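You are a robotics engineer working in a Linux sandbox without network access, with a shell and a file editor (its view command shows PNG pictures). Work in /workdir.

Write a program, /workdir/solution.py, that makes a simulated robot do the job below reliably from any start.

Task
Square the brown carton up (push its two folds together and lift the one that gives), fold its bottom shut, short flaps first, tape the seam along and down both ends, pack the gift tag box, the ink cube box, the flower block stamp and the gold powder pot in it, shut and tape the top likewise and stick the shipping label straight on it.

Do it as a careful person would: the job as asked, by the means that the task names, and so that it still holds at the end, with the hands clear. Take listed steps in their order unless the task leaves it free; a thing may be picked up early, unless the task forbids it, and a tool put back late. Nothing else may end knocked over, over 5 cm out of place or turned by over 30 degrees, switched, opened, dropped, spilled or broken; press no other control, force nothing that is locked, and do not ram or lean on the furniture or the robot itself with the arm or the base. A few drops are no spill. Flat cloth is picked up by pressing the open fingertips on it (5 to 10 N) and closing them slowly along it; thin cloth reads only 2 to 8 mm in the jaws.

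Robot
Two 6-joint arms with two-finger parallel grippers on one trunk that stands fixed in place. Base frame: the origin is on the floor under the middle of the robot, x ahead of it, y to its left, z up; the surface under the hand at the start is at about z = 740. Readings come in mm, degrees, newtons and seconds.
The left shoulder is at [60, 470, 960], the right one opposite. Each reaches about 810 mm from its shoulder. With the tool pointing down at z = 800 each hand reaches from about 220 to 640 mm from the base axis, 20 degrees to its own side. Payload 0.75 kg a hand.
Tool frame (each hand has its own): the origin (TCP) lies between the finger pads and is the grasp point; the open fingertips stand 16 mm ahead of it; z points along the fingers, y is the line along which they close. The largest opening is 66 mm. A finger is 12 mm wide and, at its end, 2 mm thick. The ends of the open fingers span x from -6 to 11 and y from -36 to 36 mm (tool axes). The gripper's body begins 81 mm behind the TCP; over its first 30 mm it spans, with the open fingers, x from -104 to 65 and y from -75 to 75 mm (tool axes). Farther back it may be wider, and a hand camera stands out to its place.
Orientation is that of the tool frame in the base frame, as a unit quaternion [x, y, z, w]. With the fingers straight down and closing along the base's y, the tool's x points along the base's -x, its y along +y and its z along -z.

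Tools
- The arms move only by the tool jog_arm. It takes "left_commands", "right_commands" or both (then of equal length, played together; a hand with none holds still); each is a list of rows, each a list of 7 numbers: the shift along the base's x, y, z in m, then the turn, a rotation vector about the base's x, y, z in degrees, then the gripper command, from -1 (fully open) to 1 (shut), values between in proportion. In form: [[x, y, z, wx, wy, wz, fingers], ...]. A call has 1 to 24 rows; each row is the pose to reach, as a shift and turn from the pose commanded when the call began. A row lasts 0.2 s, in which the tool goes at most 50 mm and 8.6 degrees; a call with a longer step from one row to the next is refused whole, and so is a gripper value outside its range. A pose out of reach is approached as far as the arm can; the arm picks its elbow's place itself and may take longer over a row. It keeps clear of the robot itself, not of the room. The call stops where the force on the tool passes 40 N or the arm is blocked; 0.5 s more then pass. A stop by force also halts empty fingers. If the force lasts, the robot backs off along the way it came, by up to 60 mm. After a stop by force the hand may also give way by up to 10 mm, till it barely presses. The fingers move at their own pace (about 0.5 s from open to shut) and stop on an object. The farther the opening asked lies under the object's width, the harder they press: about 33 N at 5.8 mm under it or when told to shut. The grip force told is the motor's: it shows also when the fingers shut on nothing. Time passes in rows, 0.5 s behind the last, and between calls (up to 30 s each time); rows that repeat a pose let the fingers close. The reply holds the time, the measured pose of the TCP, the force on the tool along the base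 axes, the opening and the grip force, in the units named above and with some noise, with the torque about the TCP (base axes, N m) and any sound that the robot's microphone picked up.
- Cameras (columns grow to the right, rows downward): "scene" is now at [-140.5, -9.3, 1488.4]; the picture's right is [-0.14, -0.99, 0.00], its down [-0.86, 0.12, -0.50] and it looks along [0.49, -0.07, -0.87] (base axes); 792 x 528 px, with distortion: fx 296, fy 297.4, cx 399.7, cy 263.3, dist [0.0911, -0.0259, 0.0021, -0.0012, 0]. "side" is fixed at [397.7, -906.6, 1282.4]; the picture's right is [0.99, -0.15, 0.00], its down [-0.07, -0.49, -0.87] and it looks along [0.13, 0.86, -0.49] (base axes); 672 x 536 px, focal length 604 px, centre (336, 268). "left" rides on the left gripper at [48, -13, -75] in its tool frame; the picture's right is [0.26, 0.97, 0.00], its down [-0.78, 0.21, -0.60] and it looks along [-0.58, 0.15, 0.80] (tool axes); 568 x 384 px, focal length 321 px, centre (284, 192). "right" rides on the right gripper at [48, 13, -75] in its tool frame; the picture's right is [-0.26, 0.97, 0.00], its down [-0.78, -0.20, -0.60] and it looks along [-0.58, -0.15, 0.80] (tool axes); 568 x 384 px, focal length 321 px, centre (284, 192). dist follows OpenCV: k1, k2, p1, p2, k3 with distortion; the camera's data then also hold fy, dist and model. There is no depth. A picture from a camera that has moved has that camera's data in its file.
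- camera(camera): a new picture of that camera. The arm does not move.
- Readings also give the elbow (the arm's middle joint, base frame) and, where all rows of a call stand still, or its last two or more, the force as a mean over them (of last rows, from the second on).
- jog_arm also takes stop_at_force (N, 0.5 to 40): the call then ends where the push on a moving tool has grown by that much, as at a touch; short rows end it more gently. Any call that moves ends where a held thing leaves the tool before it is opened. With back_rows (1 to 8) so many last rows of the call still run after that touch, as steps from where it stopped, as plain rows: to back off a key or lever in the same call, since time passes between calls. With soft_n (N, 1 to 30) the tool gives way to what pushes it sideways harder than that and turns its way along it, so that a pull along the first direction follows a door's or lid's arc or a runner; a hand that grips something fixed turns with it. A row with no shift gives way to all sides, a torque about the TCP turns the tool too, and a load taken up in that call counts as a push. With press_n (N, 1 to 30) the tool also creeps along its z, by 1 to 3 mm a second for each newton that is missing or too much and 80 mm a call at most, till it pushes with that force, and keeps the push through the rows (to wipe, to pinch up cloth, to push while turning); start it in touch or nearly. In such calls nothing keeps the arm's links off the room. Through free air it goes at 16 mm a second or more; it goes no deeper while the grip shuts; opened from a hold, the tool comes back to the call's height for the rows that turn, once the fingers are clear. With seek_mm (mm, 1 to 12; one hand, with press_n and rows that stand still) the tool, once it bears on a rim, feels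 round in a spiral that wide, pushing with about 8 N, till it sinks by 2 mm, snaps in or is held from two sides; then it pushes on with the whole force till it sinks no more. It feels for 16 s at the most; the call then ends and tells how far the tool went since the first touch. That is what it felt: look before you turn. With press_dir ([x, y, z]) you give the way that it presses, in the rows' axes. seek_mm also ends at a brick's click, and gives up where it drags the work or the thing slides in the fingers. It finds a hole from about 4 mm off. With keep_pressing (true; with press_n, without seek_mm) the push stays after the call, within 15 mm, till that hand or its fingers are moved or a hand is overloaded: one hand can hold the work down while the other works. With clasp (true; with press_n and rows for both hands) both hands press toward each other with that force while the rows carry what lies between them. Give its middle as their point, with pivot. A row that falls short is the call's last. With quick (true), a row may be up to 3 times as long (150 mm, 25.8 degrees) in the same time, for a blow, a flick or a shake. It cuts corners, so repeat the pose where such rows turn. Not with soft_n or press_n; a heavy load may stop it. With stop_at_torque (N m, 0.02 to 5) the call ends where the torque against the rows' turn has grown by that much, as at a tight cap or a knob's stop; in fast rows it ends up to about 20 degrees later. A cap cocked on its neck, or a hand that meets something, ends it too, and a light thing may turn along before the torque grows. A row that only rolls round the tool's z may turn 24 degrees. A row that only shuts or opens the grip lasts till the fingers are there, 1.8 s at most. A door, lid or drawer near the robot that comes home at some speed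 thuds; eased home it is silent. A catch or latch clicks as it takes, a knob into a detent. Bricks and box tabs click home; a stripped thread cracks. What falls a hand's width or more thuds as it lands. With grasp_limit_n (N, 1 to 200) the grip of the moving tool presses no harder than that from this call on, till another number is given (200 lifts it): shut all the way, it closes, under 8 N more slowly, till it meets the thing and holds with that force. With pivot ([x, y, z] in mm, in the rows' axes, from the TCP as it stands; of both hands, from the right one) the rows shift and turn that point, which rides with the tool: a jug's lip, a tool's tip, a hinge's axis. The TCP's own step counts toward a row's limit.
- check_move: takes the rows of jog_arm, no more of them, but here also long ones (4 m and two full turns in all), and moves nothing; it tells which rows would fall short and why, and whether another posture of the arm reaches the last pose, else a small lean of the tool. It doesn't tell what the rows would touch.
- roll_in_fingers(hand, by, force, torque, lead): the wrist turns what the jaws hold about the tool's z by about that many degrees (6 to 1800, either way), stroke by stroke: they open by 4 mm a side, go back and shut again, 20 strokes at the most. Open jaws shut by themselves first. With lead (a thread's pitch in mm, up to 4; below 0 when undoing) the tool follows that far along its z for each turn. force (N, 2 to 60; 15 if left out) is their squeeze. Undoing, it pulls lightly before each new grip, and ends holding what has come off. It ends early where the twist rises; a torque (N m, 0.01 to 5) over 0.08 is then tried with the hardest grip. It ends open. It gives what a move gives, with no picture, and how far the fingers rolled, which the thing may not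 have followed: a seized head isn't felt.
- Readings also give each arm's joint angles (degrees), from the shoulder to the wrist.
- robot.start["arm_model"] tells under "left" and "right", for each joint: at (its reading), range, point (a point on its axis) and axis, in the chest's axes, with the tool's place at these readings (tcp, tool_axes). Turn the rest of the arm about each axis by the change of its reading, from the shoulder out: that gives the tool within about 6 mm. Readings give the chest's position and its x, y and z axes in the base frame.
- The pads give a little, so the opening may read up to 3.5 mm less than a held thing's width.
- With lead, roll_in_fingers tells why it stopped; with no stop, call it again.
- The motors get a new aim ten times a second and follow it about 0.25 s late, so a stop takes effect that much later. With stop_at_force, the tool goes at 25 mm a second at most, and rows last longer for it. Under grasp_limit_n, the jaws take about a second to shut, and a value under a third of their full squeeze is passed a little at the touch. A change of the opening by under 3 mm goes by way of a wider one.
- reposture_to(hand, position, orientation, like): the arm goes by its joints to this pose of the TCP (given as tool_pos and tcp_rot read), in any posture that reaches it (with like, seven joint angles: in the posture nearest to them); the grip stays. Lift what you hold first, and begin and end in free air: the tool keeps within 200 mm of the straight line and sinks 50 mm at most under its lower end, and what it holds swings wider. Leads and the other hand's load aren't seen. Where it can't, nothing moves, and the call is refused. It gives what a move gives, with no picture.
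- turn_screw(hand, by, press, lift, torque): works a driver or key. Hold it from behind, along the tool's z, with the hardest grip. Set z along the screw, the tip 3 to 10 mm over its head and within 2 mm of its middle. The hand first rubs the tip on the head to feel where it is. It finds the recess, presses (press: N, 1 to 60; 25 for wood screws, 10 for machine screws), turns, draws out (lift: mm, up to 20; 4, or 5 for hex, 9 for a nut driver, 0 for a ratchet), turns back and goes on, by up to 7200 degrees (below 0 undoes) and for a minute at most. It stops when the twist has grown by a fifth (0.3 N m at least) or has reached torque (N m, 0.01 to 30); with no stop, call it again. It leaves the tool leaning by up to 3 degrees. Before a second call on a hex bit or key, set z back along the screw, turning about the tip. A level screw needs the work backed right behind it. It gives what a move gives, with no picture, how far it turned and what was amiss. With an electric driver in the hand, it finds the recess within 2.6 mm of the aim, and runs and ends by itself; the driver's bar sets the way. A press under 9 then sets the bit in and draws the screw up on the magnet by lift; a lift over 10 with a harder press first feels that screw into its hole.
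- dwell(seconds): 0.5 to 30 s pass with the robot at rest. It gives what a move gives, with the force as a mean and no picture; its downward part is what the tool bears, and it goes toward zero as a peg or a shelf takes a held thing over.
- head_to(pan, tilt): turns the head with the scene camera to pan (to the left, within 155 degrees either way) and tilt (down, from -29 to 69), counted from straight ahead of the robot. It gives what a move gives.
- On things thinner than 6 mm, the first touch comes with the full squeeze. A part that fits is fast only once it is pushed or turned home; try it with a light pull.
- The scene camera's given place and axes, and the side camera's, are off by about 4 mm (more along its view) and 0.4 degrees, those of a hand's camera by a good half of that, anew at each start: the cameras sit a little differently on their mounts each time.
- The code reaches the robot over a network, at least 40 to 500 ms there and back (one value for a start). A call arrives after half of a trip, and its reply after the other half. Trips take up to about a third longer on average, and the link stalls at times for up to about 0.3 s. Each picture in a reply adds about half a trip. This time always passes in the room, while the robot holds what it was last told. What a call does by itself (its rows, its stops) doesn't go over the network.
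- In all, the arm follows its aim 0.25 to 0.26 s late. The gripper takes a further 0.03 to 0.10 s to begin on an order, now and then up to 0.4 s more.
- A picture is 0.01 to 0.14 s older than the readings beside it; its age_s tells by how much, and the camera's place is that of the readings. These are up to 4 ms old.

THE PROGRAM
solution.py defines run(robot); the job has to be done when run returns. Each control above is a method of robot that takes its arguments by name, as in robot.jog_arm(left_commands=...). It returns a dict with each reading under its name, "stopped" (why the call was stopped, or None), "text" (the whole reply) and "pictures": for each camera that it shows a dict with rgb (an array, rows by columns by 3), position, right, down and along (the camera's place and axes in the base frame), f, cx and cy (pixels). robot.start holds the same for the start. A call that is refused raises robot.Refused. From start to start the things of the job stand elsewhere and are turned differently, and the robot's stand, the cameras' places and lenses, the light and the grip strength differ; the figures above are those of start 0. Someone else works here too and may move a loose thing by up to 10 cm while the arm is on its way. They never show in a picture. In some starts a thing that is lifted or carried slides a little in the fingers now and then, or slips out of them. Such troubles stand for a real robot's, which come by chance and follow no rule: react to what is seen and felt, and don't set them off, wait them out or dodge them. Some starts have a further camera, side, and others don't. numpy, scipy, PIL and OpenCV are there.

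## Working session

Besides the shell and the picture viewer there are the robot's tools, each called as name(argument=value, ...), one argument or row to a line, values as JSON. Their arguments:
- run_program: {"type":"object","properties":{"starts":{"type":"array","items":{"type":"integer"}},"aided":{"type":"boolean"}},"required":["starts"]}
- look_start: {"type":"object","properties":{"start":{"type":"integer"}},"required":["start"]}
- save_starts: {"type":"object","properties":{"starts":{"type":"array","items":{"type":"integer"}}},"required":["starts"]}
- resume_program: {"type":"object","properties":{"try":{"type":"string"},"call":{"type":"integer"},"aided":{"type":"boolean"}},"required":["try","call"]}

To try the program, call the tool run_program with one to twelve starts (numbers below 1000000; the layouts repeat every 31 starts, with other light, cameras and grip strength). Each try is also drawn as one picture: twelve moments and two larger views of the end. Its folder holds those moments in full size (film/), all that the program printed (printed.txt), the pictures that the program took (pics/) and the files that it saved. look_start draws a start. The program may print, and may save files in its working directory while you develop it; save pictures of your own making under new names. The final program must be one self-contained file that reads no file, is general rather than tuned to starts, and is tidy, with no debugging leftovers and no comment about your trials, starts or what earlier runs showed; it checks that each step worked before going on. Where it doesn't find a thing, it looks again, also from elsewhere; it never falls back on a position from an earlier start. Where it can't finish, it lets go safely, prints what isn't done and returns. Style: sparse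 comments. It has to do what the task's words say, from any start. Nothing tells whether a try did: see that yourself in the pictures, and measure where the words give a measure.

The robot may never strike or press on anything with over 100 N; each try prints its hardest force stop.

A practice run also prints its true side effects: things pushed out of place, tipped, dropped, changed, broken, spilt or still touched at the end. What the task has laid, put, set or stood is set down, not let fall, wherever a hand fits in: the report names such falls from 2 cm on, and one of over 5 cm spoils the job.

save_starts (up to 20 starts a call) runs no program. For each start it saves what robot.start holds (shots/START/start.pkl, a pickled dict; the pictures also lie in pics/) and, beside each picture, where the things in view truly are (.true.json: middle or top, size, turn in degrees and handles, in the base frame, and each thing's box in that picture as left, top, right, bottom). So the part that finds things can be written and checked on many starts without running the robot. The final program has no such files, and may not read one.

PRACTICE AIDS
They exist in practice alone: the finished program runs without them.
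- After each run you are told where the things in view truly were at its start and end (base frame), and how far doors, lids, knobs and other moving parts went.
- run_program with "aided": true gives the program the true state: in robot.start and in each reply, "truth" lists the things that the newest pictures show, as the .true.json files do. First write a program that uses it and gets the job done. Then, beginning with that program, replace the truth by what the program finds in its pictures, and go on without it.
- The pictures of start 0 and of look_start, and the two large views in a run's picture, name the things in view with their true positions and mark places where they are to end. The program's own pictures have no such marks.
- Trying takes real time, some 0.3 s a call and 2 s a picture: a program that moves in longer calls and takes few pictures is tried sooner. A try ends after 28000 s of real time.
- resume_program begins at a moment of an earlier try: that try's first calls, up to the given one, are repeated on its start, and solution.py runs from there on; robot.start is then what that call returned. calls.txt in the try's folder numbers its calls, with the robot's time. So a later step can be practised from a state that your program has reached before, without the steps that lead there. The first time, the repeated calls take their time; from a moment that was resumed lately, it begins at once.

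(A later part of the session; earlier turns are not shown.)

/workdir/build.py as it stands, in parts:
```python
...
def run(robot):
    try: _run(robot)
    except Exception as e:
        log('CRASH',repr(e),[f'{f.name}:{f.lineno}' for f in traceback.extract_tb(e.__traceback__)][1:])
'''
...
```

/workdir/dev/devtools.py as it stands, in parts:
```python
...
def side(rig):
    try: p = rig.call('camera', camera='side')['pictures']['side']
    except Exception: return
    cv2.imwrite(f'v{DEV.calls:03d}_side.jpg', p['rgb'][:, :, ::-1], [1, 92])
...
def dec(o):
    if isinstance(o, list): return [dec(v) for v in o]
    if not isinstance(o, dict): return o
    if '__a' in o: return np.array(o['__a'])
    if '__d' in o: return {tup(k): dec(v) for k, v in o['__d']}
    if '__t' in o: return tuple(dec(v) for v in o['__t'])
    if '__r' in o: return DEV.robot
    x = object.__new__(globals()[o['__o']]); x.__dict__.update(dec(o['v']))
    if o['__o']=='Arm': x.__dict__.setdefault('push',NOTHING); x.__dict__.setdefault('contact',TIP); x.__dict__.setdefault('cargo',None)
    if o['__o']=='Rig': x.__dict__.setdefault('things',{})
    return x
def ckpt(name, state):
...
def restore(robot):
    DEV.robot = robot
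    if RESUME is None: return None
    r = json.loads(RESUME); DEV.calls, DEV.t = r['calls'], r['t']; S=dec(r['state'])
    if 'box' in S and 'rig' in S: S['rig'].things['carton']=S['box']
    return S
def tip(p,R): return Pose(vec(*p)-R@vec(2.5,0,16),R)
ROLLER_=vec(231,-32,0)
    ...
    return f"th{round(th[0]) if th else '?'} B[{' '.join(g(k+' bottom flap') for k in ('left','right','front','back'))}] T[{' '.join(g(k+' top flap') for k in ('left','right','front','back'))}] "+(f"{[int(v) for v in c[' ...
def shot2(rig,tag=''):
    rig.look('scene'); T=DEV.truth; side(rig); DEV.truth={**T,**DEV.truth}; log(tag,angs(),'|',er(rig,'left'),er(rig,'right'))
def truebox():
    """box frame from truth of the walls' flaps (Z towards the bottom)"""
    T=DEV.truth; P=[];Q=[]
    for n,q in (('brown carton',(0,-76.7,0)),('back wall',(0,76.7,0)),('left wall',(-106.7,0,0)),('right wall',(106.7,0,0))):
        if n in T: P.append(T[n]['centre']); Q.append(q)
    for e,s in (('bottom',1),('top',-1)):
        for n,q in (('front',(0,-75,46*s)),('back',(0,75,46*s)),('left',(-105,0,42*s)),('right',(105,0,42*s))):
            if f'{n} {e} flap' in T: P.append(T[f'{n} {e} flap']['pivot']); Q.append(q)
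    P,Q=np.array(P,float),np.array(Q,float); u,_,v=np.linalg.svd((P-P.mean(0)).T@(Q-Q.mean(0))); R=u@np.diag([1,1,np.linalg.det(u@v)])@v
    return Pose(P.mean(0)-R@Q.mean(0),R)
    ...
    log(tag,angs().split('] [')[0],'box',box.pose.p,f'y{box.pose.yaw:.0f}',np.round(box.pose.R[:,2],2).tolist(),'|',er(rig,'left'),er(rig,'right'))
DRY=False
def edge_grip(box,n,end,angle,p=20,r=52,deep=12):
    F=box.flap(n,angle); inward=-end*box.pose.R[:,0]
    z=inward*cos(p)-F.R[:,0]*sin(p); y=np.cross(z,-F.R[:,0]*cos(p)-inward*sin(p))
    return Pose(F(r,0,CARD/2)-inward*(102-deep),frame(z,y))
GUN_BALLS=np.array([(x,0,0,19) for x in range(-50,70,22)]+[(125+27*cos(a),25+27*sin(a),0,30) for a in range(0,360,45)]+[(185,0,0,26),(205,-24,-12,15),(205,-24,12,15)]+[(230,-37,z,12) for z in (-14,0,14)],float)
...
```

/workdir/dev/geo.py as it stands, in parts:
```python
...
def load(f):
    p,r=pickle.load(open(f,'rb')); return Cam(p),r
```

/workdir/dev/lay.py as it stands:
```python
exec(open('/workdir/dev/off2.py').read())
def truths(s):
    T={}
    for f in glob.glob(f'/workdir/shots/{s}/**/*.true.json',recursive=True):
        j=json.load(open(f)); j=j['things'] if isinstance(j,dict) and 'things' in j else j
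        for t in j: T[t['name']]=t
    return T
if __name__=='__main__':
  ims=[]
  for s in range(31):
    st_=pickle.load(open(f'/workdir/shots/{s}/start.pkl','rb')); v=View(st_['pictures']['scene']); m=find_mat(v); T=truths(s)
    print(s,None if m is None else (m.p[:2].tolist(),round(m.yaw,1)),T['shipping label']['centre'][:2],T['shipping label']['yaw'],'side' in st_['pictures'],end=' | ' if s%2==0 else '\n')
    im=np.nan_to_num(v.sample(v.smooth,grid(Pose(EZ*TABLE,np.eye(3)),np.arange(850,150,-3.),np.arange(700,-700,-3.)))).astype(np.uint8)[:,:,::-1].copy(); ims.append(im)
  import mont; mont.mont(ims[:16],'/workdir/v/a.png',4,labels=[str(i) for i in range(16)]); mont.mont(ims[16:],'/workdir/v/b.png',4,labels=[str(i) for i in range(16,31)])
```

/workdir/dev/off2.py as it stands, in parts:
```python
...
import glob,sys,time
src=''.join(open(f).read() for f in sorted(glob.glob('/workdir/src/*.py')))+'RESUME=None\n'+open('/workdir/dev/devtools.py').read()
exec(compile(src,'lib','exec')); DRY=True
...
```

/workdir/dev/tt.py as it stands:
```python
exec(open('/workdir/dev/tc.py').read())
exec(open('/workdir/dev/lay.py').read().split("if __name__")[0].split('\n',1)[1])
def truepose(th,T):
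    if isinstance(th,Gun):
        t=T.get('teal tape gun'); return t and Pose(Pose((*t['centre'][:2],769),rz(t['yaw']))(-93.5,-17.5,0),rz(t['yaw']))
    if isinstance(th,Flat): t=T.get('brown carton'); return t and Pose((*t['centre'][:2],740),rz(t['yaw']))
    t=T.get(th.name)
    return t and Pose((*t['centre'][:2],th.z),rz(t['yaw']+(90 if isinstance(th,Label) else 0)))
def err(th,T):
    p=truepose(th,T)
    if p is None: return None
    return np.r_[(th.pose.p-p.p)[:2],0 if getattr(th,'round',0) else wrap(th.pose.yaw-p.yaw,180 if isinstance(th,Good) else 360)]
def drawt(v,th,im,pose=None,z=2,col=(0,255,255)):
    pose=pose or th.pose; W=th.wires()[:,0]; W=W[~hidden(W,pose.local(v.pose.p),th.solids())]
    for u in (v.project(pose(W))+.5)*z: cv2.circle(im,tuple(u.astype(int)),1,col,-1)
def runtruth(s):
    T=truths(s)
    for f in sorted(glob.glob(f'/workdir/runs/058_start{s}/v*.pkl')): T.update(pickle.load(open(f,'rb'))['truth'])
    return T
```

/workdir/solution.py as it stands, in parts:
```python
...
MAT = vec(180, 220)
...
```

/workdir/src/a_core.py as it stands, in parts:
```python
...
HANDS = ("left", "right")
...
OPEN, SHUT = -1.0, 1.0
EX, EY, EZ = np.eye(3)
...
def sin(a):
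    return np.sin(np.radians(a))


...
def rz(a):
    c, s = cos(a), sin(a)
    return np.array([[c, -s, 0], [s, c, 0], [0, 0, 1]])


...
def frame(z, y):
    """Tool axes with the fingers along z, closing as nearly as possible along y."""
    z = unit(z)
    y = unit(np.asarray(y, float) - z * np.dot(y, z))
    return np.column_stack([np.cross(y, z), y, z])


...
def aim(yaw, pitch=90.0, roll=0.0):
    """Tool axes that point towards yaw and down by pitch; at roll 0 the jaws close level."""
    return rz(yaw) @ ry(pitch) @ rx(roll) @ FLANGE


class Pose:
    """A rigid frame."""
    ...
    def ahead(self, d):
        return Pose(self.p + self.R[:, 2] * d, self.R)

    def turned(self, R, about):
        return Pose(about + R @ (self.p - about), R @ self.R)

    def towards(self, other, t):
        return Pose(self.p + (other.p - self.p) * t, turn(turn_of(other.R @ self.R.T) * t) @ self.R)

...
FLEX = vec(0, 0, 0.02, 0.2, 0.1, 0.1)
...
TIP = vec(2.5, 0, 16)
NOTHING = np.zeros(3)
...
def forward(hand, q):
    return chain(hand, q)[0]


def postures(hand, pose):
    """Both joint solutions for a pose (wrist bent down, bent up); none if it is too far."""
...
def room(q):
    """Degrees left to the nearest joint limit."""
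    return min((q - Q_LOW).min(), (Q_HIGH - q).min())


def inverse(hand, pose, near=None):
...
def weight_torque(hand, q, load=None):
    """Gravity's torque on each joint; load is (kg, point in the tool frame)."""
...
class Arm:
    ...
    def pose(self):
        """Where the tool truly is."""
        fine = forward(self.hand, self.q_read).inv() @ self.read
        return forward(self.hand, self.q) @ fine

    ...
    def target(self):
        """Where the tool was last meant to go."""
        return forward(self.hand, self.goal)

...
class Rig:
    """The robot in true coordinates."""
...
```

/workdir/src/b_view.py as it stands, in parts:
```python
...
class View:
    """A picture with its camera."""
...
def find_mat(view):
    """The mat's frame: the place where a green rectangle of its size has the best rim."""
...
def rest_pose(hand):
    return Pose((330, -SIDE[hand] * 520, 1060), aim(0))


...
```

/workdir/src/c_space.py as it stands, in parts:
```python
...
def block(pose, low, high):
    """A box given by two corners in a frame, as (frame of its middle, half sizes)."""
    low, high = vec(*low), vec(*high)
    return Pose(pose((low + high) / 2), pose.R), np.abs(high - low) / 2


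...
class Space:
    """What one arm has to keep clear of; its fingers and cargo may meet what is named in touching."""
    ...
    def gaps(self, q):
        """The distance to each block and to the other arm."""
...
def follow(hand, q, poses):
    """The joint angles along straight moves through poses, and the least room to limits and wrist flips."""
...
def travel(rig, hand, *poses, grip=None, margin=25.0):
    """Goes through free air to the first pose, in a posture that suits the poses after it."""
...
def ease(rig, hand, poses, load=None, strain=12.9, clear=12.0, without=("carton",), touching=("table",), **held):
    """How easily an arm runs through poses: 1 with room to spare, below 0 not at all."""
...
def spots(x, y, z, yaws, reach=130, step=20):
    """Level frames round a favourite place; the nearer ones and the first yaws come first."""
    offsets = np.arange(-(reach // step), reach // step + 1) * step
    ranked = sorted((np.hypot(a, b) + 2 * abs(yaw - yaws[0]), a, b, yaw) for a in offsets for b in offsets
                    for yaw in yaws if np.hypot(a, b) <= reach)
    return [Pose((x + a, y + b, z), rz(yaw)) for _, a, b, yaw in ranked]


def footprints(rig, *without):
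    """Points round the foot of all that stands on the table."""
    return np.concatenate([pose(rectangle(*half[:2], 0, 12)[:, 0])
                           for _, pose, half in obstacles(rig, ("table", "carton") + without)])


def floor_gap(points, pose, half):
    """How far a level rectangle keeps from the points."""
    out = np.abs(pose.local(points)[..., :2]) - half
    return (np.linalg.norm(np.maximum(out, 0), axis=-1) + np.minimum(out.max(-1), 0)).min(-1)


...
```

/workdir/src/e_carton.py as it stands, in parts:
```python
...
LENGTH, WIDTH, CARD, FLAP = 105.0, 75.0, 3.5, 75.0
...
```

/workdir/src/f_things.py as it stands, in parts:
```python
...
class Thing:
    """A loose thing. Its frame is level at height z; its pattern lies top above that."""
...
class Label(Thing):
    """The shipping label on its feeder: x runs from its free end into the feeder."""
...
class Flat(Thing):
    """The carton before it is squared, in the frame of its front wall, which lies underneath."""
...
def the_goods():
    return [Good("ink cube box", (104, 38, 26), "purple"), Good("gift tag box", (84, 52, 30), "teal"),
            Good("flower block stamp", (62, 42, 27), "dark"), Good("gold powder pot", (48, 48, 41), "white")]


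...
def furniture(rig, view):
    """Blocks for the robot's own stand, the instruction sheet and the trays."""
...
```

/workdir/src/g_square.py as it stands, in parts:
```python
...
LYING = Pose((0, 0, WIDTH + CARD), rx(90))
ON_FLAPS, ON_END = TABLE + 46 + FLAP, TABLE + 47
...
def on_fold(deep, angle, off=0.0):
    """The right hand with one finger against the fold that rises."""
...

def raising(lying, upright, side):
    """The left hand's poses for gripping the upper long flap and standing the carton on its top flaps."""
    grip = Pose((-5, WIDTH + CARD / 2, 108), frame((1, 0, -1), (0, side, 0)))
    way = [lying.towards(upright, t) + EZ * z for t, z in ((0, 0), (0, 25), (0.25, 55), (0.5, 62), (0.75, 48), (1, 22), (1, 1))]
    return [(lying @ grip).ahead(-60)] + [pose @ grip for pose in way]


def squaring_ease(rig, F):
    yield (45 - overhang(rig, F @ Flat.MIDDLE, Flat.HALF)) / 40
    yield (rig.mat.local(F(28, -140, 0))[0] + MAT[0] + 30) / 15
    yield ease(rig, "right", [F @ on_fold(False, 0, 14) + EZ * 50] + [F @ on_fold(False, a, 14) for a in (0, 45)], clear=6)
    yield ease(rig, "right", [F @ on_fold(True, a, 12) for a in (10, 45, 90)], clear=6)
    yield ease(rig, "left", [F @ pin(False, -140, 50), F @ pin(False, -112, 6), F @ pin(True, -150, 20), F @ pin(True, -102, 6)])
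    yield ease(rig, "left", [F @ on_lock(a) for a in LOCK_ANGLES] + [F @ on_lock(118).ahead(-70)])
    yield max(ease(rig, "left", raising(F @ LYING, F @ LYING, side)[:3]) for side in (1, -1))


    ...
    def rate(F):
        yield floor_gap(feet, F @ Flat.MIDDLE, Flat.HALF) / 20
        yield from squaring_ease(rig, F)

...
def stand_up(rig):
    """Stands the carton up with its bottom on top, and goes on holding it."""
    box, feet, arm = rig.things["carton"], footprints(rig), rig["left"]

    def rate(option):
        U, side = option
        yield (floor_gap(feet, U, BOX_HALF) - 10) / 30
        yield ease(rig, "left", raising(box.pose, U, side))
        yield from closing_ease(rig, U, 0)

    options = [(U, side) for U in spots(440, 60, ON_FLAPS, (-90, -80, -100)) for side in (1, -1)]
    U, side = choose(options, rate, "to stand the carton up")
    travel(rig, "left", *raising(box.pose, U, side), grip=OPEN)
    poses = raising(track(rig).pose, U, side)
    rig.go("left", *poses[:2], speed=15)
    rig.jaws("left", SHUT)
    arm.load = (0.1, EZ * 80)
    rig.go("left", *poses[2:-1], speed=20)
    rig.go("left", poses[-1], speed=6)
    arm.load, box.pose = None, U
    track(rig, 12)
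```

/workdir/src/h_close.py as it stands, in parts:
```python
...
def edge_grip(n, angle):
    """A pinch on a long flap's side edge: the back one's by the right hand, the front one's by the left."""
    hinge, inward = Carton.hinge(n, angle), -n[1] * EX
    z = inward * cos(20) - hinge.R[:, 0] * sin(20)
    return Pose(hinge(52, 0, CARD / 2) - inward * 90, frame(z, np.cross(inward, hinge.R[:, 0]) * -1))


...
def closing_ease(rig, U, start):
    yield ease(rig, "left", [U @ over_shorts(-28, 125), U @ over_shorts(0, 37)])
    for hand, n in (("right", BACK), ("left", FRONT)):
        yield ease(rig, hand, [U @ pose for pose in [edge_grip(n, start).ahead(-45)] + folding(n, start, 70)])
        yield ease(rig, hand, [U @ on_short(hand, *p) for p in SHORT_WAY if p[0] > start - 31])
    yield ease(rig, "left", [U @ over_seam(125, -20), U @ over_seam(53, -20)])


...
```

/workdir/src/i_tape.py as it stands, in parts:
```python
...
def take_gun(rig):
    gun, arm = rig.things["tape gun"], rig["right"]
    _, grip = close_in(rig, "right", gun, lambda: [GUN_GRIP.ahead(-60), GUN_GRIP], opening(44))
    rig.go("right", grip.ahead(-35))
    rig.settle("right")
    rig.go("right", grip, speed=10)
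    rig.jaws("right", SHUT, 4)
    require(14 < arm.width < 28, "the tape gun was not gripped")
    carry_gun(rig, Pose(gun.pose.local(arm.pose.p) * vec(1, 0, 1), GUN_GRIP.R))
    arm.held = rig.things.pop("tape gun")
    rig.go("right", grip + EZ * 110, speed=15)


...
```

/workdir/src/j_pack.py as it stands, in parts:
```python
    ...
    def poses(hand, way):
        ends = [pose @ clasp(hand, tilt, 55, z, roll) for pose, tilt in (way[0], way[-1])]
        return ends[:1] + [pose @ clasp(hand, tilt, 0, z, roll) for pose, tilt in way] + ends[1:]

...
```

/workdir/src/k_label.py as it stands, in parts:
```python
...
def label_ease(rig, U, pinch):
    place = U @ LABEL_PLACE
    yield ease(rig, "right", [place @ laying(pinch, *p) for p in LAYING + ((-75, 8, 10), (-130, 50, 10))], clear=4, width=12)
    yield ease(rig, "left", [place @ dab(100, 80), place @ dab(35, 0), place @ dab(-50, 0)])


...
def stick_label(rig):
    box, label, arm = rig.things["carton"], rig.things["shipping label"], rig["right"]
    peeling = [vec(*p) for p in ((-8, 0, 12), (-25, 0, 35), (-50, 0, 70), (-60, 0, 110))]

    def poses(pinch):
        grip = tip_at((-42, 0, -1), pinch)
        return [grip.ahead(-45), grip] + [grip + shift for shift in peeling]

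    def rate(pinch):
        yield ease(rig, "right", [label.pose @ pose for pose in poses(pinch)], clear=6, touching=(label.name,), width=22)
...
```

```bash
cd /workdir; sed -i 's/frame(z, np.cross(inward, hinge.R\[:, 0\]) \* -1))/frame(z, np.cross(hinge.R[:, 0], inward)))/' src/h_close.py
cat > dev/dry.py <<'E'
# dry.py [-v] starts... : perfect robot and perception on the true layouts
import sys,os
exec(open('/workdir/dev/tt.py').read())
V='-v' in sys.argv; starts=[int(a) for a in sys.argv[1:] if a.isdigit()] or range(31)
def where():
    f=sys._getframe(2)
    while f:
        if f.f_code.co_filename=='lib' and f.f_code.co_name not in ('move','go','jaws','settle','travel','play','park','roll','press','close_in'): return f'{f.f_code.co_name}:{f.f_lineno}'
        f=f.f_back
def put(a,q,grip): a.goal=q; a.grip=grip; a.q_read=q-a.offset-FLEX*weight_torque(a.hand,q,a.load); a.read=forward(a.hand,a.q_read); a.width=33*(1-grip)
NOTE=[]; CNT=[0,0]
def play(self,tracks,hold,**o):
    w=where(); worst={}; lim={h:(99,99,0,0) for h in tracks}; n=len(next(iter(tracks.values()))); CNT[0]+=(n+hold+23)//24; CNT[1]+=n+hold
    for i in range(n):
        for h in tracks:
            q=tracks[h][i][0]; lim[h]=(min(lim[h][0],room(q)),min(lim[h][1],abs(q[4])),max(lim[h][2],np.abs(q-self[h].goal).max()),max(lim[h][3],abs(weight_torque(h,q,self[h].load)[1]))); put(self[h],q,tracks[h][i][1]); self[h].push=tracks[h][i][2]
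        if i%2 and i<n-1: continue
        for h in tracks:
            s=Space(self,h,touching=('carton','table','board')+tuple(PLACES)+(('tape gun',) if 'gun' in w else ('shipping label',) if 'label' in w else ()),width=self[h].width)
            for nm,g in zip(s.names+('arm',),s.gaps(self[h].goal)): worst[h[0],nm]=min(worst.get((h[0],nm),999),g)
    bad=[f'{h}:{nm} {g:.0f}' for (h,nm),g in worst.items() if g<(8 if V else 0)]+[f'{h[0]}:room {l[0]:.0f} q4 {l[1]:.0f} step {l[2]:.0f} T {l[3]:.1f}' for h,l in lim.items() if l[0]<2 or l[2]>30 or l[3]>13]
    if bad: NOTE.append(f'{w} '+', '.join(bad))
Rig.play=play; Rig.call=lambda self,name,**k: {'stopped':None}; Rig.look=lambda s,n: CNT.__setitem__(0,CNT[0]+1)
Thing.find=Flat.find=lambda *a,**k: True
def track(rig,*a,**k): CNT[0]+=1; return rig.things['carton']
_req=require
def require(ok,text):
    if 'gripped' not in text and 'DRY' not in text: _req(ok,text)
_choose=choose
def choose(options,rate,purpose):
    t=time.time(); c=_choose(options,rate,purpose); r=list(rate(c)); i=[k for k,o in enumerate(options) if o is c][0]; t=time.time()-t
    if V or min(r)<0.6 or t>8 or 'square' in purpose: NOTE.append(f'{purpose} #{i} {np.round(np.minimum(r,1),1).tolist()} {t:.0f}s')
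    return c
def setup(s):
    st_=pickle.load(open(f'/workdir/shots/{s}/start.pkl','rb')); v=View(st_['pictures']['scene']); T=truths(s)
    class R: start=st_; Refused=KeyError
    rig=Rig(R); rig.mat=find_mat(v)
    for h in HANDS: put(rig[h],inverse(h,rest_pose(h)),OPEN)
    rig.things={"table": [block(rig.mat, (-MAT[0] - 35, -1200, -140), (900, 1200, 0))], "room": furniture(rig, v)}
    goods=the_goods()
    for th in [Flat(rig.mat), Gun(), Label()] + goods:
        th.pose=truepose(th,T)
        if th.pose is None: assert th.find0([v],rig.mat(20,370 if th in goods else -370,0),360),th.name
        rig.things[th.name]=th
    rig.things["board"] = [block(Pose(good.pose.p, goods[0].pose.R), (-72, -42, -8), (72, 42, 0)) for good in goods]
    return rig
for s in starts:
    t=time.time(); NOTE.clear(); CNT[:]=0,0; rig=setup(s); F=rig.things['carton'].pose
    for name,step in STEPS[1:int(os.environ.get('N',99))]:
        try: step(rig)
        except Failed as e: NOTE.append(f'FAILED {name}: {e} '+str([f'{f.name}:{f.lineno}' for f in traceback.extract_tb(e.__traceback__)][1:4])); break
    print(s,'mat',rig.mat.p[:2],'F',F.p[:2],round(F.yaw),CNT,f'{time.time()-t:.0f}s'); print(''.join(f'    {n}\n' for n in NOTE),end='',flush=True)
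E
sed -i 's/^Thing.find=Flat.find=/Thing.find0=Thing.find; Thing.find=Flat.find=/' dev/dry.py
cat > dev/devtools.py.new <<'E'
E
rm dev/devtools.py.new; mkdir -p dev/old; cp dev/devtools.py dev/old/devtools_old.py; mv dev/[efk][0-9]*.py dev/fit?.py dev/old/ 
python3 - <<'E'
s=open('/workdir/dev/devtools.py').read()
head=s[:s.index("def tip(p,R)")]
head=head.replace("    if o['__o']=='Arm': x.__dict__.setdefault('push',NOTHING); x.__dict__.setdefault('contact',TIP); x.__dict__.setdefault('cargo',None)\n    if o['__o']=='Rig': x.__dict__.setdefault('things',{})\n","")
head=head.replace("    if 'box' in S and 'rig' in S: S['rig'].things['carton']=S['box']\n","")
tail='''DRY=False
def er(rig,h):
    a=rig[h]; return f"{h[0]}e{a.pose.p-a.target.p} F{np.round(a.force).astype(int)}"
NAMES={(1,0):'right',(-1,0):'left',(0,1):'back',(0,-1):'front'}
'''+s[s.index("def truebox"):s.index("def shot2",s.index("def truebox"))]
open('/workdir/dev/devtools.py','w').write(head+tail)
E
python3 dev/dry.py -v 1
```

```text
1 mat [496. -28.] F [486.  75.] -84 [362, 3020] 16s
    to square the carton #555 [0.8, 1.0, 1.0, 1.0, 0.7, 1.0, 1.0, 1.0] 0s
    lock:1553 l:carton -10
    lock:1557 l:carton -8
    to stand the carton up #497 [0.7, 0.7, 1.0, 1.0, 1.0, 1.0, 1.0, 1.0] 3s
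    to tape the carton #10 [1.0, 1.0, 1.0, 1.0, 1.0, 1.0, 1.0, 1.0] 0s
    bring_to_taping:1809 l:carton -15
    clear_gun_place:1857 l:carton 7
    clear_gun_place:1858 l:carton 7
    to move the carton #79 [1.0, 1.0, 1.0, 1.0, 1.0, 1.0, 1.0, 1.0, 1.0] 1s
    carry:1904 r:carton -18
    carry:1905 r:carton -14
    carry:1906 r:carton -17
    spread_flaps:1952 l:carton -15, r:carton -7
    spread_flaps:1953 l:carton -14, r:carton 3
    to grip the gift tag box #0 [1.0, 1.0] 0s
    to grip the ink cube box #0 [1.0, 1.0] 0s
    pack:2002 l:carton 6
    pack:2003 l:carton 6
    to grip the flower block stamp #6 [1.0, 1.0] 0s
    to grip the gold powder pot #0 [1.0, 1.0] 0s
    fold_top:1712 l:carton -11, r:carton -11
    fold_top:1713 l:carton -3
    to tape the carton #5 [1.0, 0.9, 1.0, 1.0, 1.0, 1.0, 1.0, 1.0] 2s
    bring_to_taping:1809 l:carton -10
    clear_gun_place:1857 l:carton 7
    clear_gun_place:1858 l:carton 7
    to move the carton #0 [1.0, 1.0, 1.0, 0.6, 0.6] 4s
    carry:1897 r:tape gun 5
    carry:1899 r:tape gun 8
    to take the label #0 [1.0, 1.0, 1.0] 0s
    stick_label:2087 l:arm -4
    stick_label:2088 l:arm 2
    stick_label:2089 l:arm -5
    stick_label:2090 r:arm -9
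    stick_label:2091 r:arm -12
```

```bash
cd /workdir; wc -l src/*.py | tail -1; cat > /tmp/t1.py <<'E'
import sys; sys.argv=['x','99']
exec(open('/workdir/dev/dry.py').read().split("for s in starts:")[0])
r=lambda g: np.round(np.minimum(list(g),1),1).tolist()
for s in range(31):
    rig=setup(s); F=rig.things['carton'].pose; feet=footprints(rig)
    print(s,rig.mat.p[:2].round(),F.p[:2].round(),round(F.yaw),'gap',round(floor_gap(feet,F@Flat.MIDDLE,Flat.HALF)),r(squaring_ease(rig,F)))
rig=setup(1); feet=footprints(rig)
U=Pose((440,60,ON_FLAPS),rz(-90)); F=rig.things['carton'].pose
print(floor_gap(feet,U,BOX_HALF),[ease(rig,'left',raising(F@LYING,U,s)) for s in (1,-1)],r(closing_ease(rig,U,0)))
U=Pose((421,32,ON_END),rz(-104)); print(r(closing_ease(rig,U,-50)))
U=Pose((430,10,ON_END),rz(-80)); print(r(label_ease(rig,U,aim(0,20,90))))
E
python3 /tmp/t1.py
```

```text
 2120 total
0 [500. -36.] [510.  61.] -95 gap 9 [1.0, 1.0, 1.0, 1.0, 1.0, 1.0, 1.0]
1 [496. -28.] [486.  75.] -84 gap 16 [1.0, 1.0, 1.0, -0.2, 1.0, 1.0, 1.0]
2 [556. -32.] [491.  62.] -102 gap 15 [-0.3, 0.1, 1.0, 1.0, 0.3, 1.0, 1.0]Traceback (most recent call last):
  File "/tmp/t1.py", line 5, in <module>
    rig=setup(s); F=rig.things['carton'].pose; feet=footprints(rig)
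  File "<string>", line 43, in setup
  File "lib", line 1196, in find
  File "lib", line 1191, in guesses
AttributeError: 'Flat' object has no attribute 'pattern'
```

```bash
cd /workdir; sed -i 's/^Thing.find0=Thing.find; /Thing.find0=Thing.find; Flat.find0=Flat.find; /' dev/dry.py; python3 /tmp/t1.py | tail -n +4
```

```text
3 [408.  16.] [459.  91.] -178 gap 25 [0.4, 1.0, -1.0, -1.0, -1.0, -1.0, -1.0]
4 [456. -28.] [511.  86.] -104 gap 8 [1.0, 1.0, 1.0, 1.0, 1.0, 1.0, 1.0]
5 [400.  64.] [414. 180.] -122 gap 4 [0.1, 1.0, -1.0, 1.0, -1.0, 1.0, 1.0]
6 [452. 112.] [440. 225.] -90 gap 50 [1.0, 1.0, 1.0, -1.0, -1.0, 1.0, -0.9]
7 [508. -32.] [506.  83.] -109 gap 20 [0.7, 1.0, 1.0, 1.0, 0.8, 1.0, 1.0]
8 [444. 116.] [437. 188.] -83 gap 11 [1.0, 1.0, 1.0, -1.0, -1.0, 1.0, 0.8]
9 [444.  12.] [404. 115.] -75 gap 8 [1.0, 1.0, 1.0, 1.0, -1.0, 0.2, -0.9]
10 [400.   8.] [373.  81.] -85 gap -10 [1.0, 1.0, -0.5, 0.7, -1.0, -1.0, -0.9]
11 [452.  20.] [452. 138.] -91 gap 45 [1.0, 1.0, 1.0, 1.0, -0.8, 1.0, 0.9]
12 [396.  16.] [353. 133.] -103 gap 4 [0.2, 1.0, 0.7, 1.0, -1.0, -0.8, -1.0]
13 [448.  12.] [451. 120.] -88 gap 10 [1.0, 1.0, 1.0, 0.1, -0.7, 1.0, 1.0]Traceback (most recent call last):
  File "/tmp/t1.py", line 5, in <module>
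    rig=setup(s); F=rig.things['carton'].pose; feet=footprints(rig)
  File "<string>", line 43, in setup
AssertionError: tape gun
```

```bash
cd /workdir; sed -i 's/T=truths(s)$/T=runtruth(s)/' dev/dry.py; cat >> dev/dry.py <<'E'
E
python3 - <<'E'
s=open('/workdir/dev/dry.py').read()
s=s.replace("def setup(s):","""def why(rig,hand,poses,load=None,without=('carton',),touching=('table',),**held):
    for q in postures(hand,poses[0]):
        track,least=follow(hand,q,poses); sp=Space(rig,hand,without,touching,False,**held); g=np.array([sp.gaps(q) for q in track]).min(0); T=np.array(track)
        print('   ',hand,'least',round(least),'n',len(track),'minq4',np.abs(T[:,4]).min().round(),'gap',g.min().round(),sp.names[g.argmin()],'torque',round(max(abs(weight_torque(hand,q,load)[1]) for q in track),1),T[0].round(),T[-1].round())
def setup(s):""")
open('/workdir/dev/dry.py','w').write(s)
E
python3 /tmp/t1.py | tail -n +15; cat > /tmp/t2.py <<'E'
import sys; sys.argv=['x','99']
exec(open('/workdir/dev/dry.py').read().split("for s in starts:")[0])
rig=setup(1); F=rig.things['carton'].pose
why(rig,"right", [F @ on_fold(True, a, 12) for a in (10, 45, 90)])
why(rig, "left", [F @ pin(False, -140, 50), F @ pin(False, -112, 6), F @ pin(True, -150, 20), F @ pin(True, -102, 6)])
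rig=setup(11); F=rig.things['carton'].pose
why(rig, "left", [F @ pin(False, -140, 50), F @ pin(False, -112, 6)])
why(rig, "left", [F @ pin(True, -135, 20), F @ pin(True, -102, 6)])
E
python3 /tmp/t2.py
```

```text
    right least 23 n 12 minq4 55.0 gap -5.0 tape gun torque 10.9 [30. 45. 75. 17. 55. 15.] [39. 47. 52. 27. 66. 25.]
    right least 10 n 12 minq4 55.0 gap -5.0 tape gun torque 10.9 [  30.   45.   75. -163.  -55. -165.] [  39.   47.   52. -153.  -66. -155.]
    left least 19 n 10 minq4 45.0 gap 23.0 table torque 9.9 [ 71.  40.  90. -53.  50.  18.] [ 69.  51.  84. -69.  46.  27.]
    left least 13 n 10 minq4 45.0 gap 23.0 table torque 9.9 [  71.   40.   90.  127.  -50. -162.] [  69.   51.   84.  111.  -46. -153.]
    left least 32 n 4 minq4 35.0 gap 1.0 room torque 7.9 [ 72.  27. 117. -69.  39.  33.] [ 68.  35. 114. -78.  35.  40.]
    left least 28 n 4 minq4 35.0 gap 1.0 room torque 7.9 [  72.   27.  117.  111.  -39. -147.] [  68.   35.  114.  102.  -35. -140.]
    left least 31 n 3 minq4 40.0 gap -3.0 room torque 8.2 [ 75.  36. 115. -87.  42.  50.] [ 70.  39. 112. -92.  40.  50.]
    left least 31 n 3 minq4 40.0 gap -3.0 room torque 8.2 [  75.   36.  115.   93.  -42. -130.] [  70.   39.  112.   88.  -40. -130.]Traceback (most recent call last):
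  File "/tmp/t1.py", line 5, in <module>
    rig=setup(s); F=rig.things['carton'].pose; feet=footprints(rig)
  File "<string>", line 47, in setup
AssertionError: tape gun
```

```bash
cd /workdir; python3 - <<'E'
s=open('/workdir/dev/dry.py').read()
s=s.replace("        if th.pose is None: assert th.find0([v],rig.mat(20,370 if th in goods else -370,0),360),th.name\n","""        if th.pose is None and not th.find0([v],rig.mat(20,370 if th in goods else -370,0),360):
            assert isinstance(th,Gun),th.name; th.pose=Pose(rig.mat(-113,-272,29),rz(0)); print('fake gun')
""")
open('/workdir/dev/dry.py','w').write(s)
E
python3 /tmp/t1.py | tail -n +15
```

```text
fake gun
14 [500. 116.] [461. 254.] -74 gap 21 [1.0, 1.0, -1.0, -1.0, 1.0, 1.0, 1.0]
15 [500.  24.] [468. 118.] -86 gap 36 [1.0, 1.0, 1.0, 1.0, 0.6, 1.0, 1.0]
16 [500.  12.] [503. 143.] -108 gap 15 [0.9, 1.0, 1.0, 1.0, 0.7, 1.0, 1.0]
17 [396.  60.] [351. 160.] -79 gap 35 [1.0, 1.0, 1.0, 1.0, -1.0, -1.0, -0.9]
18 [512. -40.] [476.  60.] -84 gap 15 [1.0, 1.0, 1.0, -0.9, 1.0, 1.0, 1.0]
19 [460. 116.] [506. 223.] -101 gap 37 [1.0, 1.0, 1.0, -1.0, 1.0, 1.0, 1.0]
20 [496.  68.] [496. 186.] -115 gap 12 [0.2, 1.0, 1.0, 0.8, 0.2, 1.0, 1.0]
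21 [448. 112.] [400. 215.] -108 gap -1 [-0.4, 1.0, 1.0, 1.0, -1.0, -0.2, 0.4]
22 [448.  12.] [440. 125.] -90 gap 25 [1.0, 1.0, 1.0, 1.0, -1.0, 1.0, 1.0]
23 [396.  68.] [427. 197.] -90 gap 40 [1.0, 1.0, 1.0, 0.9, -1.0, 1.0, -1.0]
24 [496. -32.] [476.  99.] -102 gap 32 [0.9, 1.0, 1.0, 1.0, -0.4, 1.0, 1.0]
25 [448.  64.] [386. 119.] -25 gap 41 [0.5, 1.0, -1.0, -1.0, -1.0, -1.0, -0.2]
26 [400. -24.] [313.  57.] -16 gap 6 [0.1, 1.0, -1.0, -1.0, -1.0, -1.0, -1.0]
27 [512. 120.] [447. 225.] -81 gap 33 [0.6, 0.7, 1.0, -1.0, -0.4, 1.0, 0.5]
28 [452.  64.] [443. 176.] -101 gap 19 [1.0, 1.0, 1.0, 1.0, -1.0, 1.0, 1.0]
29 [500. -36.] [487.  61.] -85 gap 27 [1.0, 1.0, 1.0, 1.0, 1.0, 1.0, 1.0]
30 [440. 116.] [550. 157.] 178 gap 26 [1.0, 1.0, -1.0, -1.0, 1.0, -1.0, -1.0]
26.10338642827361 [-1, -1] [1.0, 1.0, 1.0, 1.0, 1.0, 1.0]
[1.0, 1.0, 1.0, 0.9, 1.0, 1.0]
[1.0, 1.0]
```

```bash
cd /workdir; cat > /tmp/t2.py <<'E'
import sys; sys.argv=['x','99']
exec(open('/workdir/dev/dry.py').read().split("for s in starts:")[0])
rig=setup(1); F=rig.things['carton'].pose
for U in (Pose((440,60,ON_FLAPS),rz(-90)),Pose((470,20,ON_FLAPS),rz(-90)),Pose((470,60,ON_FLAPS),rz(-90))):
  for s in (1,-1):
    P=raising(F@LYING,U,s); print(U.p,s); why(rig,'left',P)
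print([inverse('left',p) for p in P])
E
python3 /tmp/t2.py
```

```text
[440.  60. 861.] 1
    left least -109 n 23 minq4 1.0 gap 27.0 room torque 10.2 [  64.   30.  138. -155.   79.   85.] [ 30.  38.  61.  44.  62. -75.]
    left least -10 n 23 minq4 1.0 gap 27.0 room torque 10.2 [ 64.  30. 138.  25. -79. -95.] [ 30.  38.  61.  44.  62. -75.]
[440.  60. 861.] -1
    left least -289 n 23 minq4 1.0 gap 27.0 room torque 10.1 [  64.   30.  138. -155.   79.  -95.] [ 30.  38.  61.  44.  62. 105.]
    left least -10 n 23 minq4 1.0 gap 27.0 room torque 10.1 [ 64.  30. 138.  25. -79.  85.] [ 30.  38.  61.  44.  62. 105.]
[470.  20. 861.] 1
    left least -118 n 23 minq4 0.0 gap 27.0 room torque 11.3 [  64.   30.  138. -155.   79.   85.] [ 32.  52.  35.  40.  70. -64.]
    left least 2 n 23 minq4 0.0 gap 27.0 room torque 11.3 [ 64.  30. 138.  25. -79. -95.] [ 32.  52.  35.  40.  70. -64.]
[470.  20. 861.] -1
    left least -175 n 23 minq4 0.0 gap 27.0 room torque 11.2 [  64.   30.  138. -155.   79.  -95.] [ 32.  52.  35.  40.  70. 116.]
    left least 2 n 23 minq4 0.0 gap 27.0 room torque 11.2 [ 64.  30. 138.  25. -79.  85.] [ 32.  52.  35.  40.  70. 116.]
[470.  60. 861.] 1
    left least -60 n 23 minq4 2.0 gap 27.0 room torque 10.8 [  64.   30.  138. -155.   79.   85.] [  28.   45.   49. -138.  -68.  108.]
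    left least -53 n 23 minq4 2.0 gap 27.0 room torque 10.8 [ 64.  30. 138.  25. -79. -95.] [  28.   45.   49. -138.  -68.  108.]
[470.  60. 861.] -1
    left least -1 n 13 minq4 12.0 gap 27.0 room torque 7.4 [  64.   30.  138. -155.   79.  -95.] [  49.    9.  114. -161.   12.  -86.]
    left least -60 n 23 minq4 2.0 gap 27.0 room torque 10.7 [ 64.  30. 138.  25. -79.  85.] [ 28.  45.  49.  42.  68. 108.]
[array([  64. ,   30.3,  137.8, -154.5,   79.3,  -95.1]), array([  59.4,   33.7,  126. , -158.3,   71. ,  -97.4]), array([  59.4,   28.9,  126.9, -157.8,   67.4,  -98.9]), array([  52.3,   10.4,  119.3, -157. ,   24.9,  -92.6]), array([ 42.8,  10.6, 100.5,  35.9,  12.4,  84.8]), array([34.4, 23.1, 76.8, 36.7, 42.9, 97.3]), array([ 28.4,  44.8,  45. ,  41.3,  70.5, 111.1]), array([ 28.4,  45. ,  48.6,  42.2,  67.6, 108.4])]
```

```bash
cd /workdir; python3 - <<'E'
s=open('/workdir/src/g_square.py').read()
a=s.index("def raising"); b=s.index("def squaring_ease")
s=s[:a]+'''def raising(lying, upright, side, swerve=0):
    """The left hand's poses for gripping the upper long flap and standing the carton on its top flaps.

    The carton swerves on its way so that the wrist stays bent."""
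    grip = Pose((-5, WIDTH + CARD / 2, 108), frame((1, 0, -1), (0, side, 0)))
    poses = [(lying @ grip).ahead(-60)]
    for t, z in ((0, 0), (0, 25), (0.25, 55), (0.5, 62), (0.75, 48), (1, 22), (1, 1)):
        pose = lying.towards(upright, t) + EZ * z
        poses.append((pose @ grip).turned(rz(swerve * sin(180 * t)), pose(grip.p)))
    return poses


'''+s[b:]
s=s.replace('''        U, side = option
''','''        U, *style = option
''').replace('yield ease(rig, "left", raising(box.pose, U, side))','yield ease(rig, "left", raising(box.pose, U, *style))')
s=s.replace('''    options = [(U, side) for U in spots(440, 60, ON_FLAPS, (-90, -80, -100)) for side in (1, -1)]
    U, side = choose(options, rate, "to stand the carton up")
    travel(rig, "left", *raising(box.pose, U, side), grip=OPEN)
    poses = raising(track(rig).pose, U, side)''','''    options = [(U, side, swerve) for U in spots(440, 60, ON_FLAPS, (-90, -80, -100), 100) for side in (1, -1) for swerve in (-20, -32)]
    U, *style = choose(options, rate, "to stand the carton up")
    travel(rig, "left", *raising(box.pose, U, *style), grip=OPEN)
    poses = raising(track(rig).pose, U, *style)''')
open('/workdir/src/g_square.py','w').write(s)
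E
cat > /tmp/t2.py <<'E'
import sys; sys.argv=['x','99']
exec(open('/workdir/dev/dry.py').read().split("for s in starts:")[0])
rig=setup(1)
for F in (Pose((486,75,740),rz(-85)),Pose((510,120,740),rz(-100)),Pose((480,150,740),rz(-75))):
  for U in (Pose((440,60,ON_FLAPS),rz(-90)),Pose((440,100,ON_FLAPS),rz(-90))):
    print([[round(ease(rig,'left',raising(F@LYING,U,s,w)),1) for s in (1,-1)] for w in (0,-12,-20,-32,20)])
E
python3 /tmp/t2.py; N=4 python3 dev/dry.py | grep -v "^    lock"
```

```text
[[-1, -1], [-1, -1], [-1, -1], [np.float64(1.0), -1], [np.float64(0.2), -1]]
[[-1, -1], [-1, -1], [-1, -1], [np.float64(1.1), -1], [-1, -1]]
[[np.float64(0.1), np.float64(0.1)], [np.float64(0.9), np.float64(0.9)], [np.float64(1.1), np.float64(1.1)], [np.float64(1.3), np.float64(1.3)], [-1, -1]]
[[np.float64(0.3), np.float64(0.3)], [np.float64(0.9), np.float64(0.9)], [np.float64(1.2), np.float64(1.2)], [np.float64(1.4), np.float64(1.3)], [-1, -1]]
[[-1, -1], [-1, -1], [-1, -1], [np.float64(0.7), -1], [np.float64(1.0), -1]]
[[-1, -1], [-1, -1], [-1, -1], [np.float64(0.8), -1], [np.float64(0.8), -1]]
0 mat [500. -36.] F [510.  61.] -95 [78, 594] 2s
1 mat [496. -28.] F [486.  75.] -84 [59, 454] 2s
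    to square the carton #555 [0.8, 1.0, 1.0, 1.0, 0.7, 1.0, 1.0, 1.0] 0s
    FAILED fold the bottom: the left arm does not reach [ 442.   68. 1012.] ['fold_bottom:1708', 'fold_long_flaps:1666', 'travel:871']
2 mat [556. -32.] F [491.  62.] -102 [89, 693] 2s
    to square the carton #6 [1.0, 1.0, 1.0, 1.0, 1.0, 1.0, 1.0, 1.0] 0s
3 mat [408.  16.] F [453.  85.] -179 [91, 737] 2s
    to square the carton #207 [0.4, 1.0, 1.0, 1.0, 1.0, 1.0, 1.0, 1.0] 1s
4 mat [456. -28.] F [511.2  86.3] -104 [79, 591] 2s
5 mat [400.  64.] F [414. 180.] -122 [29, 249] 2s
    to square the carton #19 [0.1, 1.0, 1.0, 1.0, 0.5, 0.5, 1.0, 0.9] 1s
    FAILED square the carton: the right arm does not reach [452. -66. 849.] ['square_carton:1573', 'lift_fold:1523', 'travel:871']
6 mat [452. 112.] F [440. 225.] -90 [0, 0] 1s
    FAILED square the carton: there is no room to square the carton ['square_carton:1572', 'slide:1487', 'choose:31']
7 mat [508. -32.] F [506.2  83.3] -109 [79, 593] 2s
8 mat [444. 116.] F [437. 188.] -83 [0, 0] 1s
    FAILED square the carton: there is no room to square the carton ['square_carton:1572', 'slide:1487', 'choose:31']
9 mat [444.  12.] F [403.6 114.9] -75 [0, 0] 1s
    to square the carton #95 [0.8, 1.0, 1.0, 1.0, 1.0, 0.9, 1.0, 1.0] 1s
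    FAILED square the carton: the left arm does not reach [392. 144. 815.] ['square_carton:1572', 'slide:1502', 'travel:871']
10 mat [400.   8.] F [373.1  81.1] -85 [0, 0] 2s
    to square the carton #83 [0.9, 1.0, 1.0, 1.0, 1.0, 1.0, 1.0, 1.0] 1s
    FAILED square the carton: the left arm does not reach [366. 111. 815.] ['square_carton:1572', 'slide:1502', 'travel:871']
11 mat [452.  20.] F [452. 138.] -91 [54, 410] 2s
    to square the carton #171 [1.0, 1.0, 1.0, 1.0, 1.0, 1.0, 1.0, 1.0] 1s
    FAILED fold the bottom: no free way for the right arm ['fold_bottom:1704', 'travel:873', 'route:826']
12 mat [396.  16.] F [353. 133.] -103 [92, 741] 3s
    to square the carton #207 [1.0, 1.0, 1.0, 1.0, 1.0, 1.0, 1.0, 1.0] 1s
13 mat [448.  12.] F [451. 120.] -88 [0, 0] 1s
    to square the carton #95 [1.0, 1.0, 1.0, 1.0, 0.9, 0.9, 1.0, 1.0] 1s
    FAILED square the carton: the left arm does not reach [434. 149. 815.] ['square_carton:1572', 'slide:1502', 'travel:871']
fake gun
14 mat [500. 116.] F [461. 254.] -74 [0, 0] 1s
    FAILED square the carton: there is no room to square the carton ['square_carton:1572', 'slide:1487', 'choose:31']
15 mat [500.  24.] F [468. 118.] -86 [79, 609] 2s
16 mat [500.  12.] F [503. 143.] -108 [80, 592] 2s
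17 mat [396.  60.] F [351. 160.] -79 [29, 246] 2s
    to square the carton #95 [1.0, 1.0, 1.0, 1.0, 0.9, 0.9, 1.0, 1.0] 1s
    FAILED square the carton: the right arm does not reach [432. -60. 849.] ['square_carton:1573', 'lift_fold:1523', 'travel:871']
18 mat [512. -40.] F [476.  60.] -84 [89, 680] 2s
    to square the carton #19 [0.7, 1.0, 1.0, 1.0, 1.0, 0.5, 1.0, 1.0] 0s
19 mat [460. 116.] F [506.1 222.9] -101 [0, 0] 2s
    FAILED square the carton: there is no room to square the carton ['square_carton:1572', 'slide:1487', 'choose:31']
20 mat [496.  68.] F [496. 186.] -115 [28, 226] 1s
    to square the carton #95 [0.9, 1.0, 1.0, 1.0, 0.5, 0.9, 1.0, 1.0] 1s
    FAILED square the carton: the right arm does not reach [432. -52. 849.] ['square_carton:1573', 'lift_fold:1523', 'travel:871']
21 mat [448. 112.] F [400. 215.] -108 [0, 0] 1s
    FAILED square the carton: there is no room to square the carton ['square_carton:1572', 'slide:1487', 'choose:31']
22 mat [448.  12.] F [440. 125.] -90 [0, 0] 1s
    to square the carton #5 [1.0, 1.0, 1.0, 1.0, 1.0, 1.0, 1.0, 1.0] 0s
    FAILED square the carton: the left arm does not reach [439. 155. 815.] ['square_carton:1572', 'slide:1502', 'travel:871']
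23 mat [396.  68.] F [427. 197.] -90 [30, 244] 2s
    to square the carton #95 [0.5, 1.0, 1.0, 1.0, 0.5, 0.9, 1.0, 1.0] 1s
    FAILED square the carton: the right arm does not reach [432. -52. 849.] ['square_carton:1573', 'lift_fold:1523', 'travel:871']
24 mat [496. -32.] F [476.  99.] -102 [89, 690] 2s
    to square the carton #21 [1.0, 1.0, 1.0, 1.0, 1.0, 1.0, 1.0, 1.0] 0s
25 mat [448.  64.] F [386. 119.] -25 [0, 0] 1s
    to square the carton #95 [1.0, 1.0, 1.0, 1.0, 0.8, 0.9, 1.0, 1.0] 1s
    FAILED square the carton: the left arm does not reach [385. 169. 815.] ['square_carton:1572', 'slide:1502', 'travel:871']
26 mat [400. -24.] F [312.5  56.9] -16 [0, 0] 1s
    to square the carton #21 [1.0, 1.0, 1.0, 1.0, 1.0, 1.0, 1.0, 1.0] 0s
    FAILED square the carton: the left arm does not reach [323. 124. 815.] ['square_carton:1572', 'slide:1502', 'travel:871']
27 mat [512. 120.] F [447. 225.] -81 [0, 0] 1s
    FAILED square the carton: there is no room to square the carton ['square_carton:1572', 'slide:1487', 'choose:31']
28 mat [452.  64.] F [443. 176.] -101 [27, 228] 2s
    to square the carton #128 [0.8, 1.0, 1.0, 1.0, 0.9, 1.0, 1.0, 1.0] 1s
    FAILED square the carton: the right arm does not reach [452. -76. 849.] ['square_carton:1573', 'lift_fold:1523', 'travel:871']
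29 mat [500. -36.] F [487.  61.] -85 [79, 599] 4s
30 mat [440. 116.] F [550. 157.] 178 [0, 0] 1s
    FAILED square the carton: there is no room to square the carton ['square_carton:1572', 'slide:1487', 'choose:31']
```

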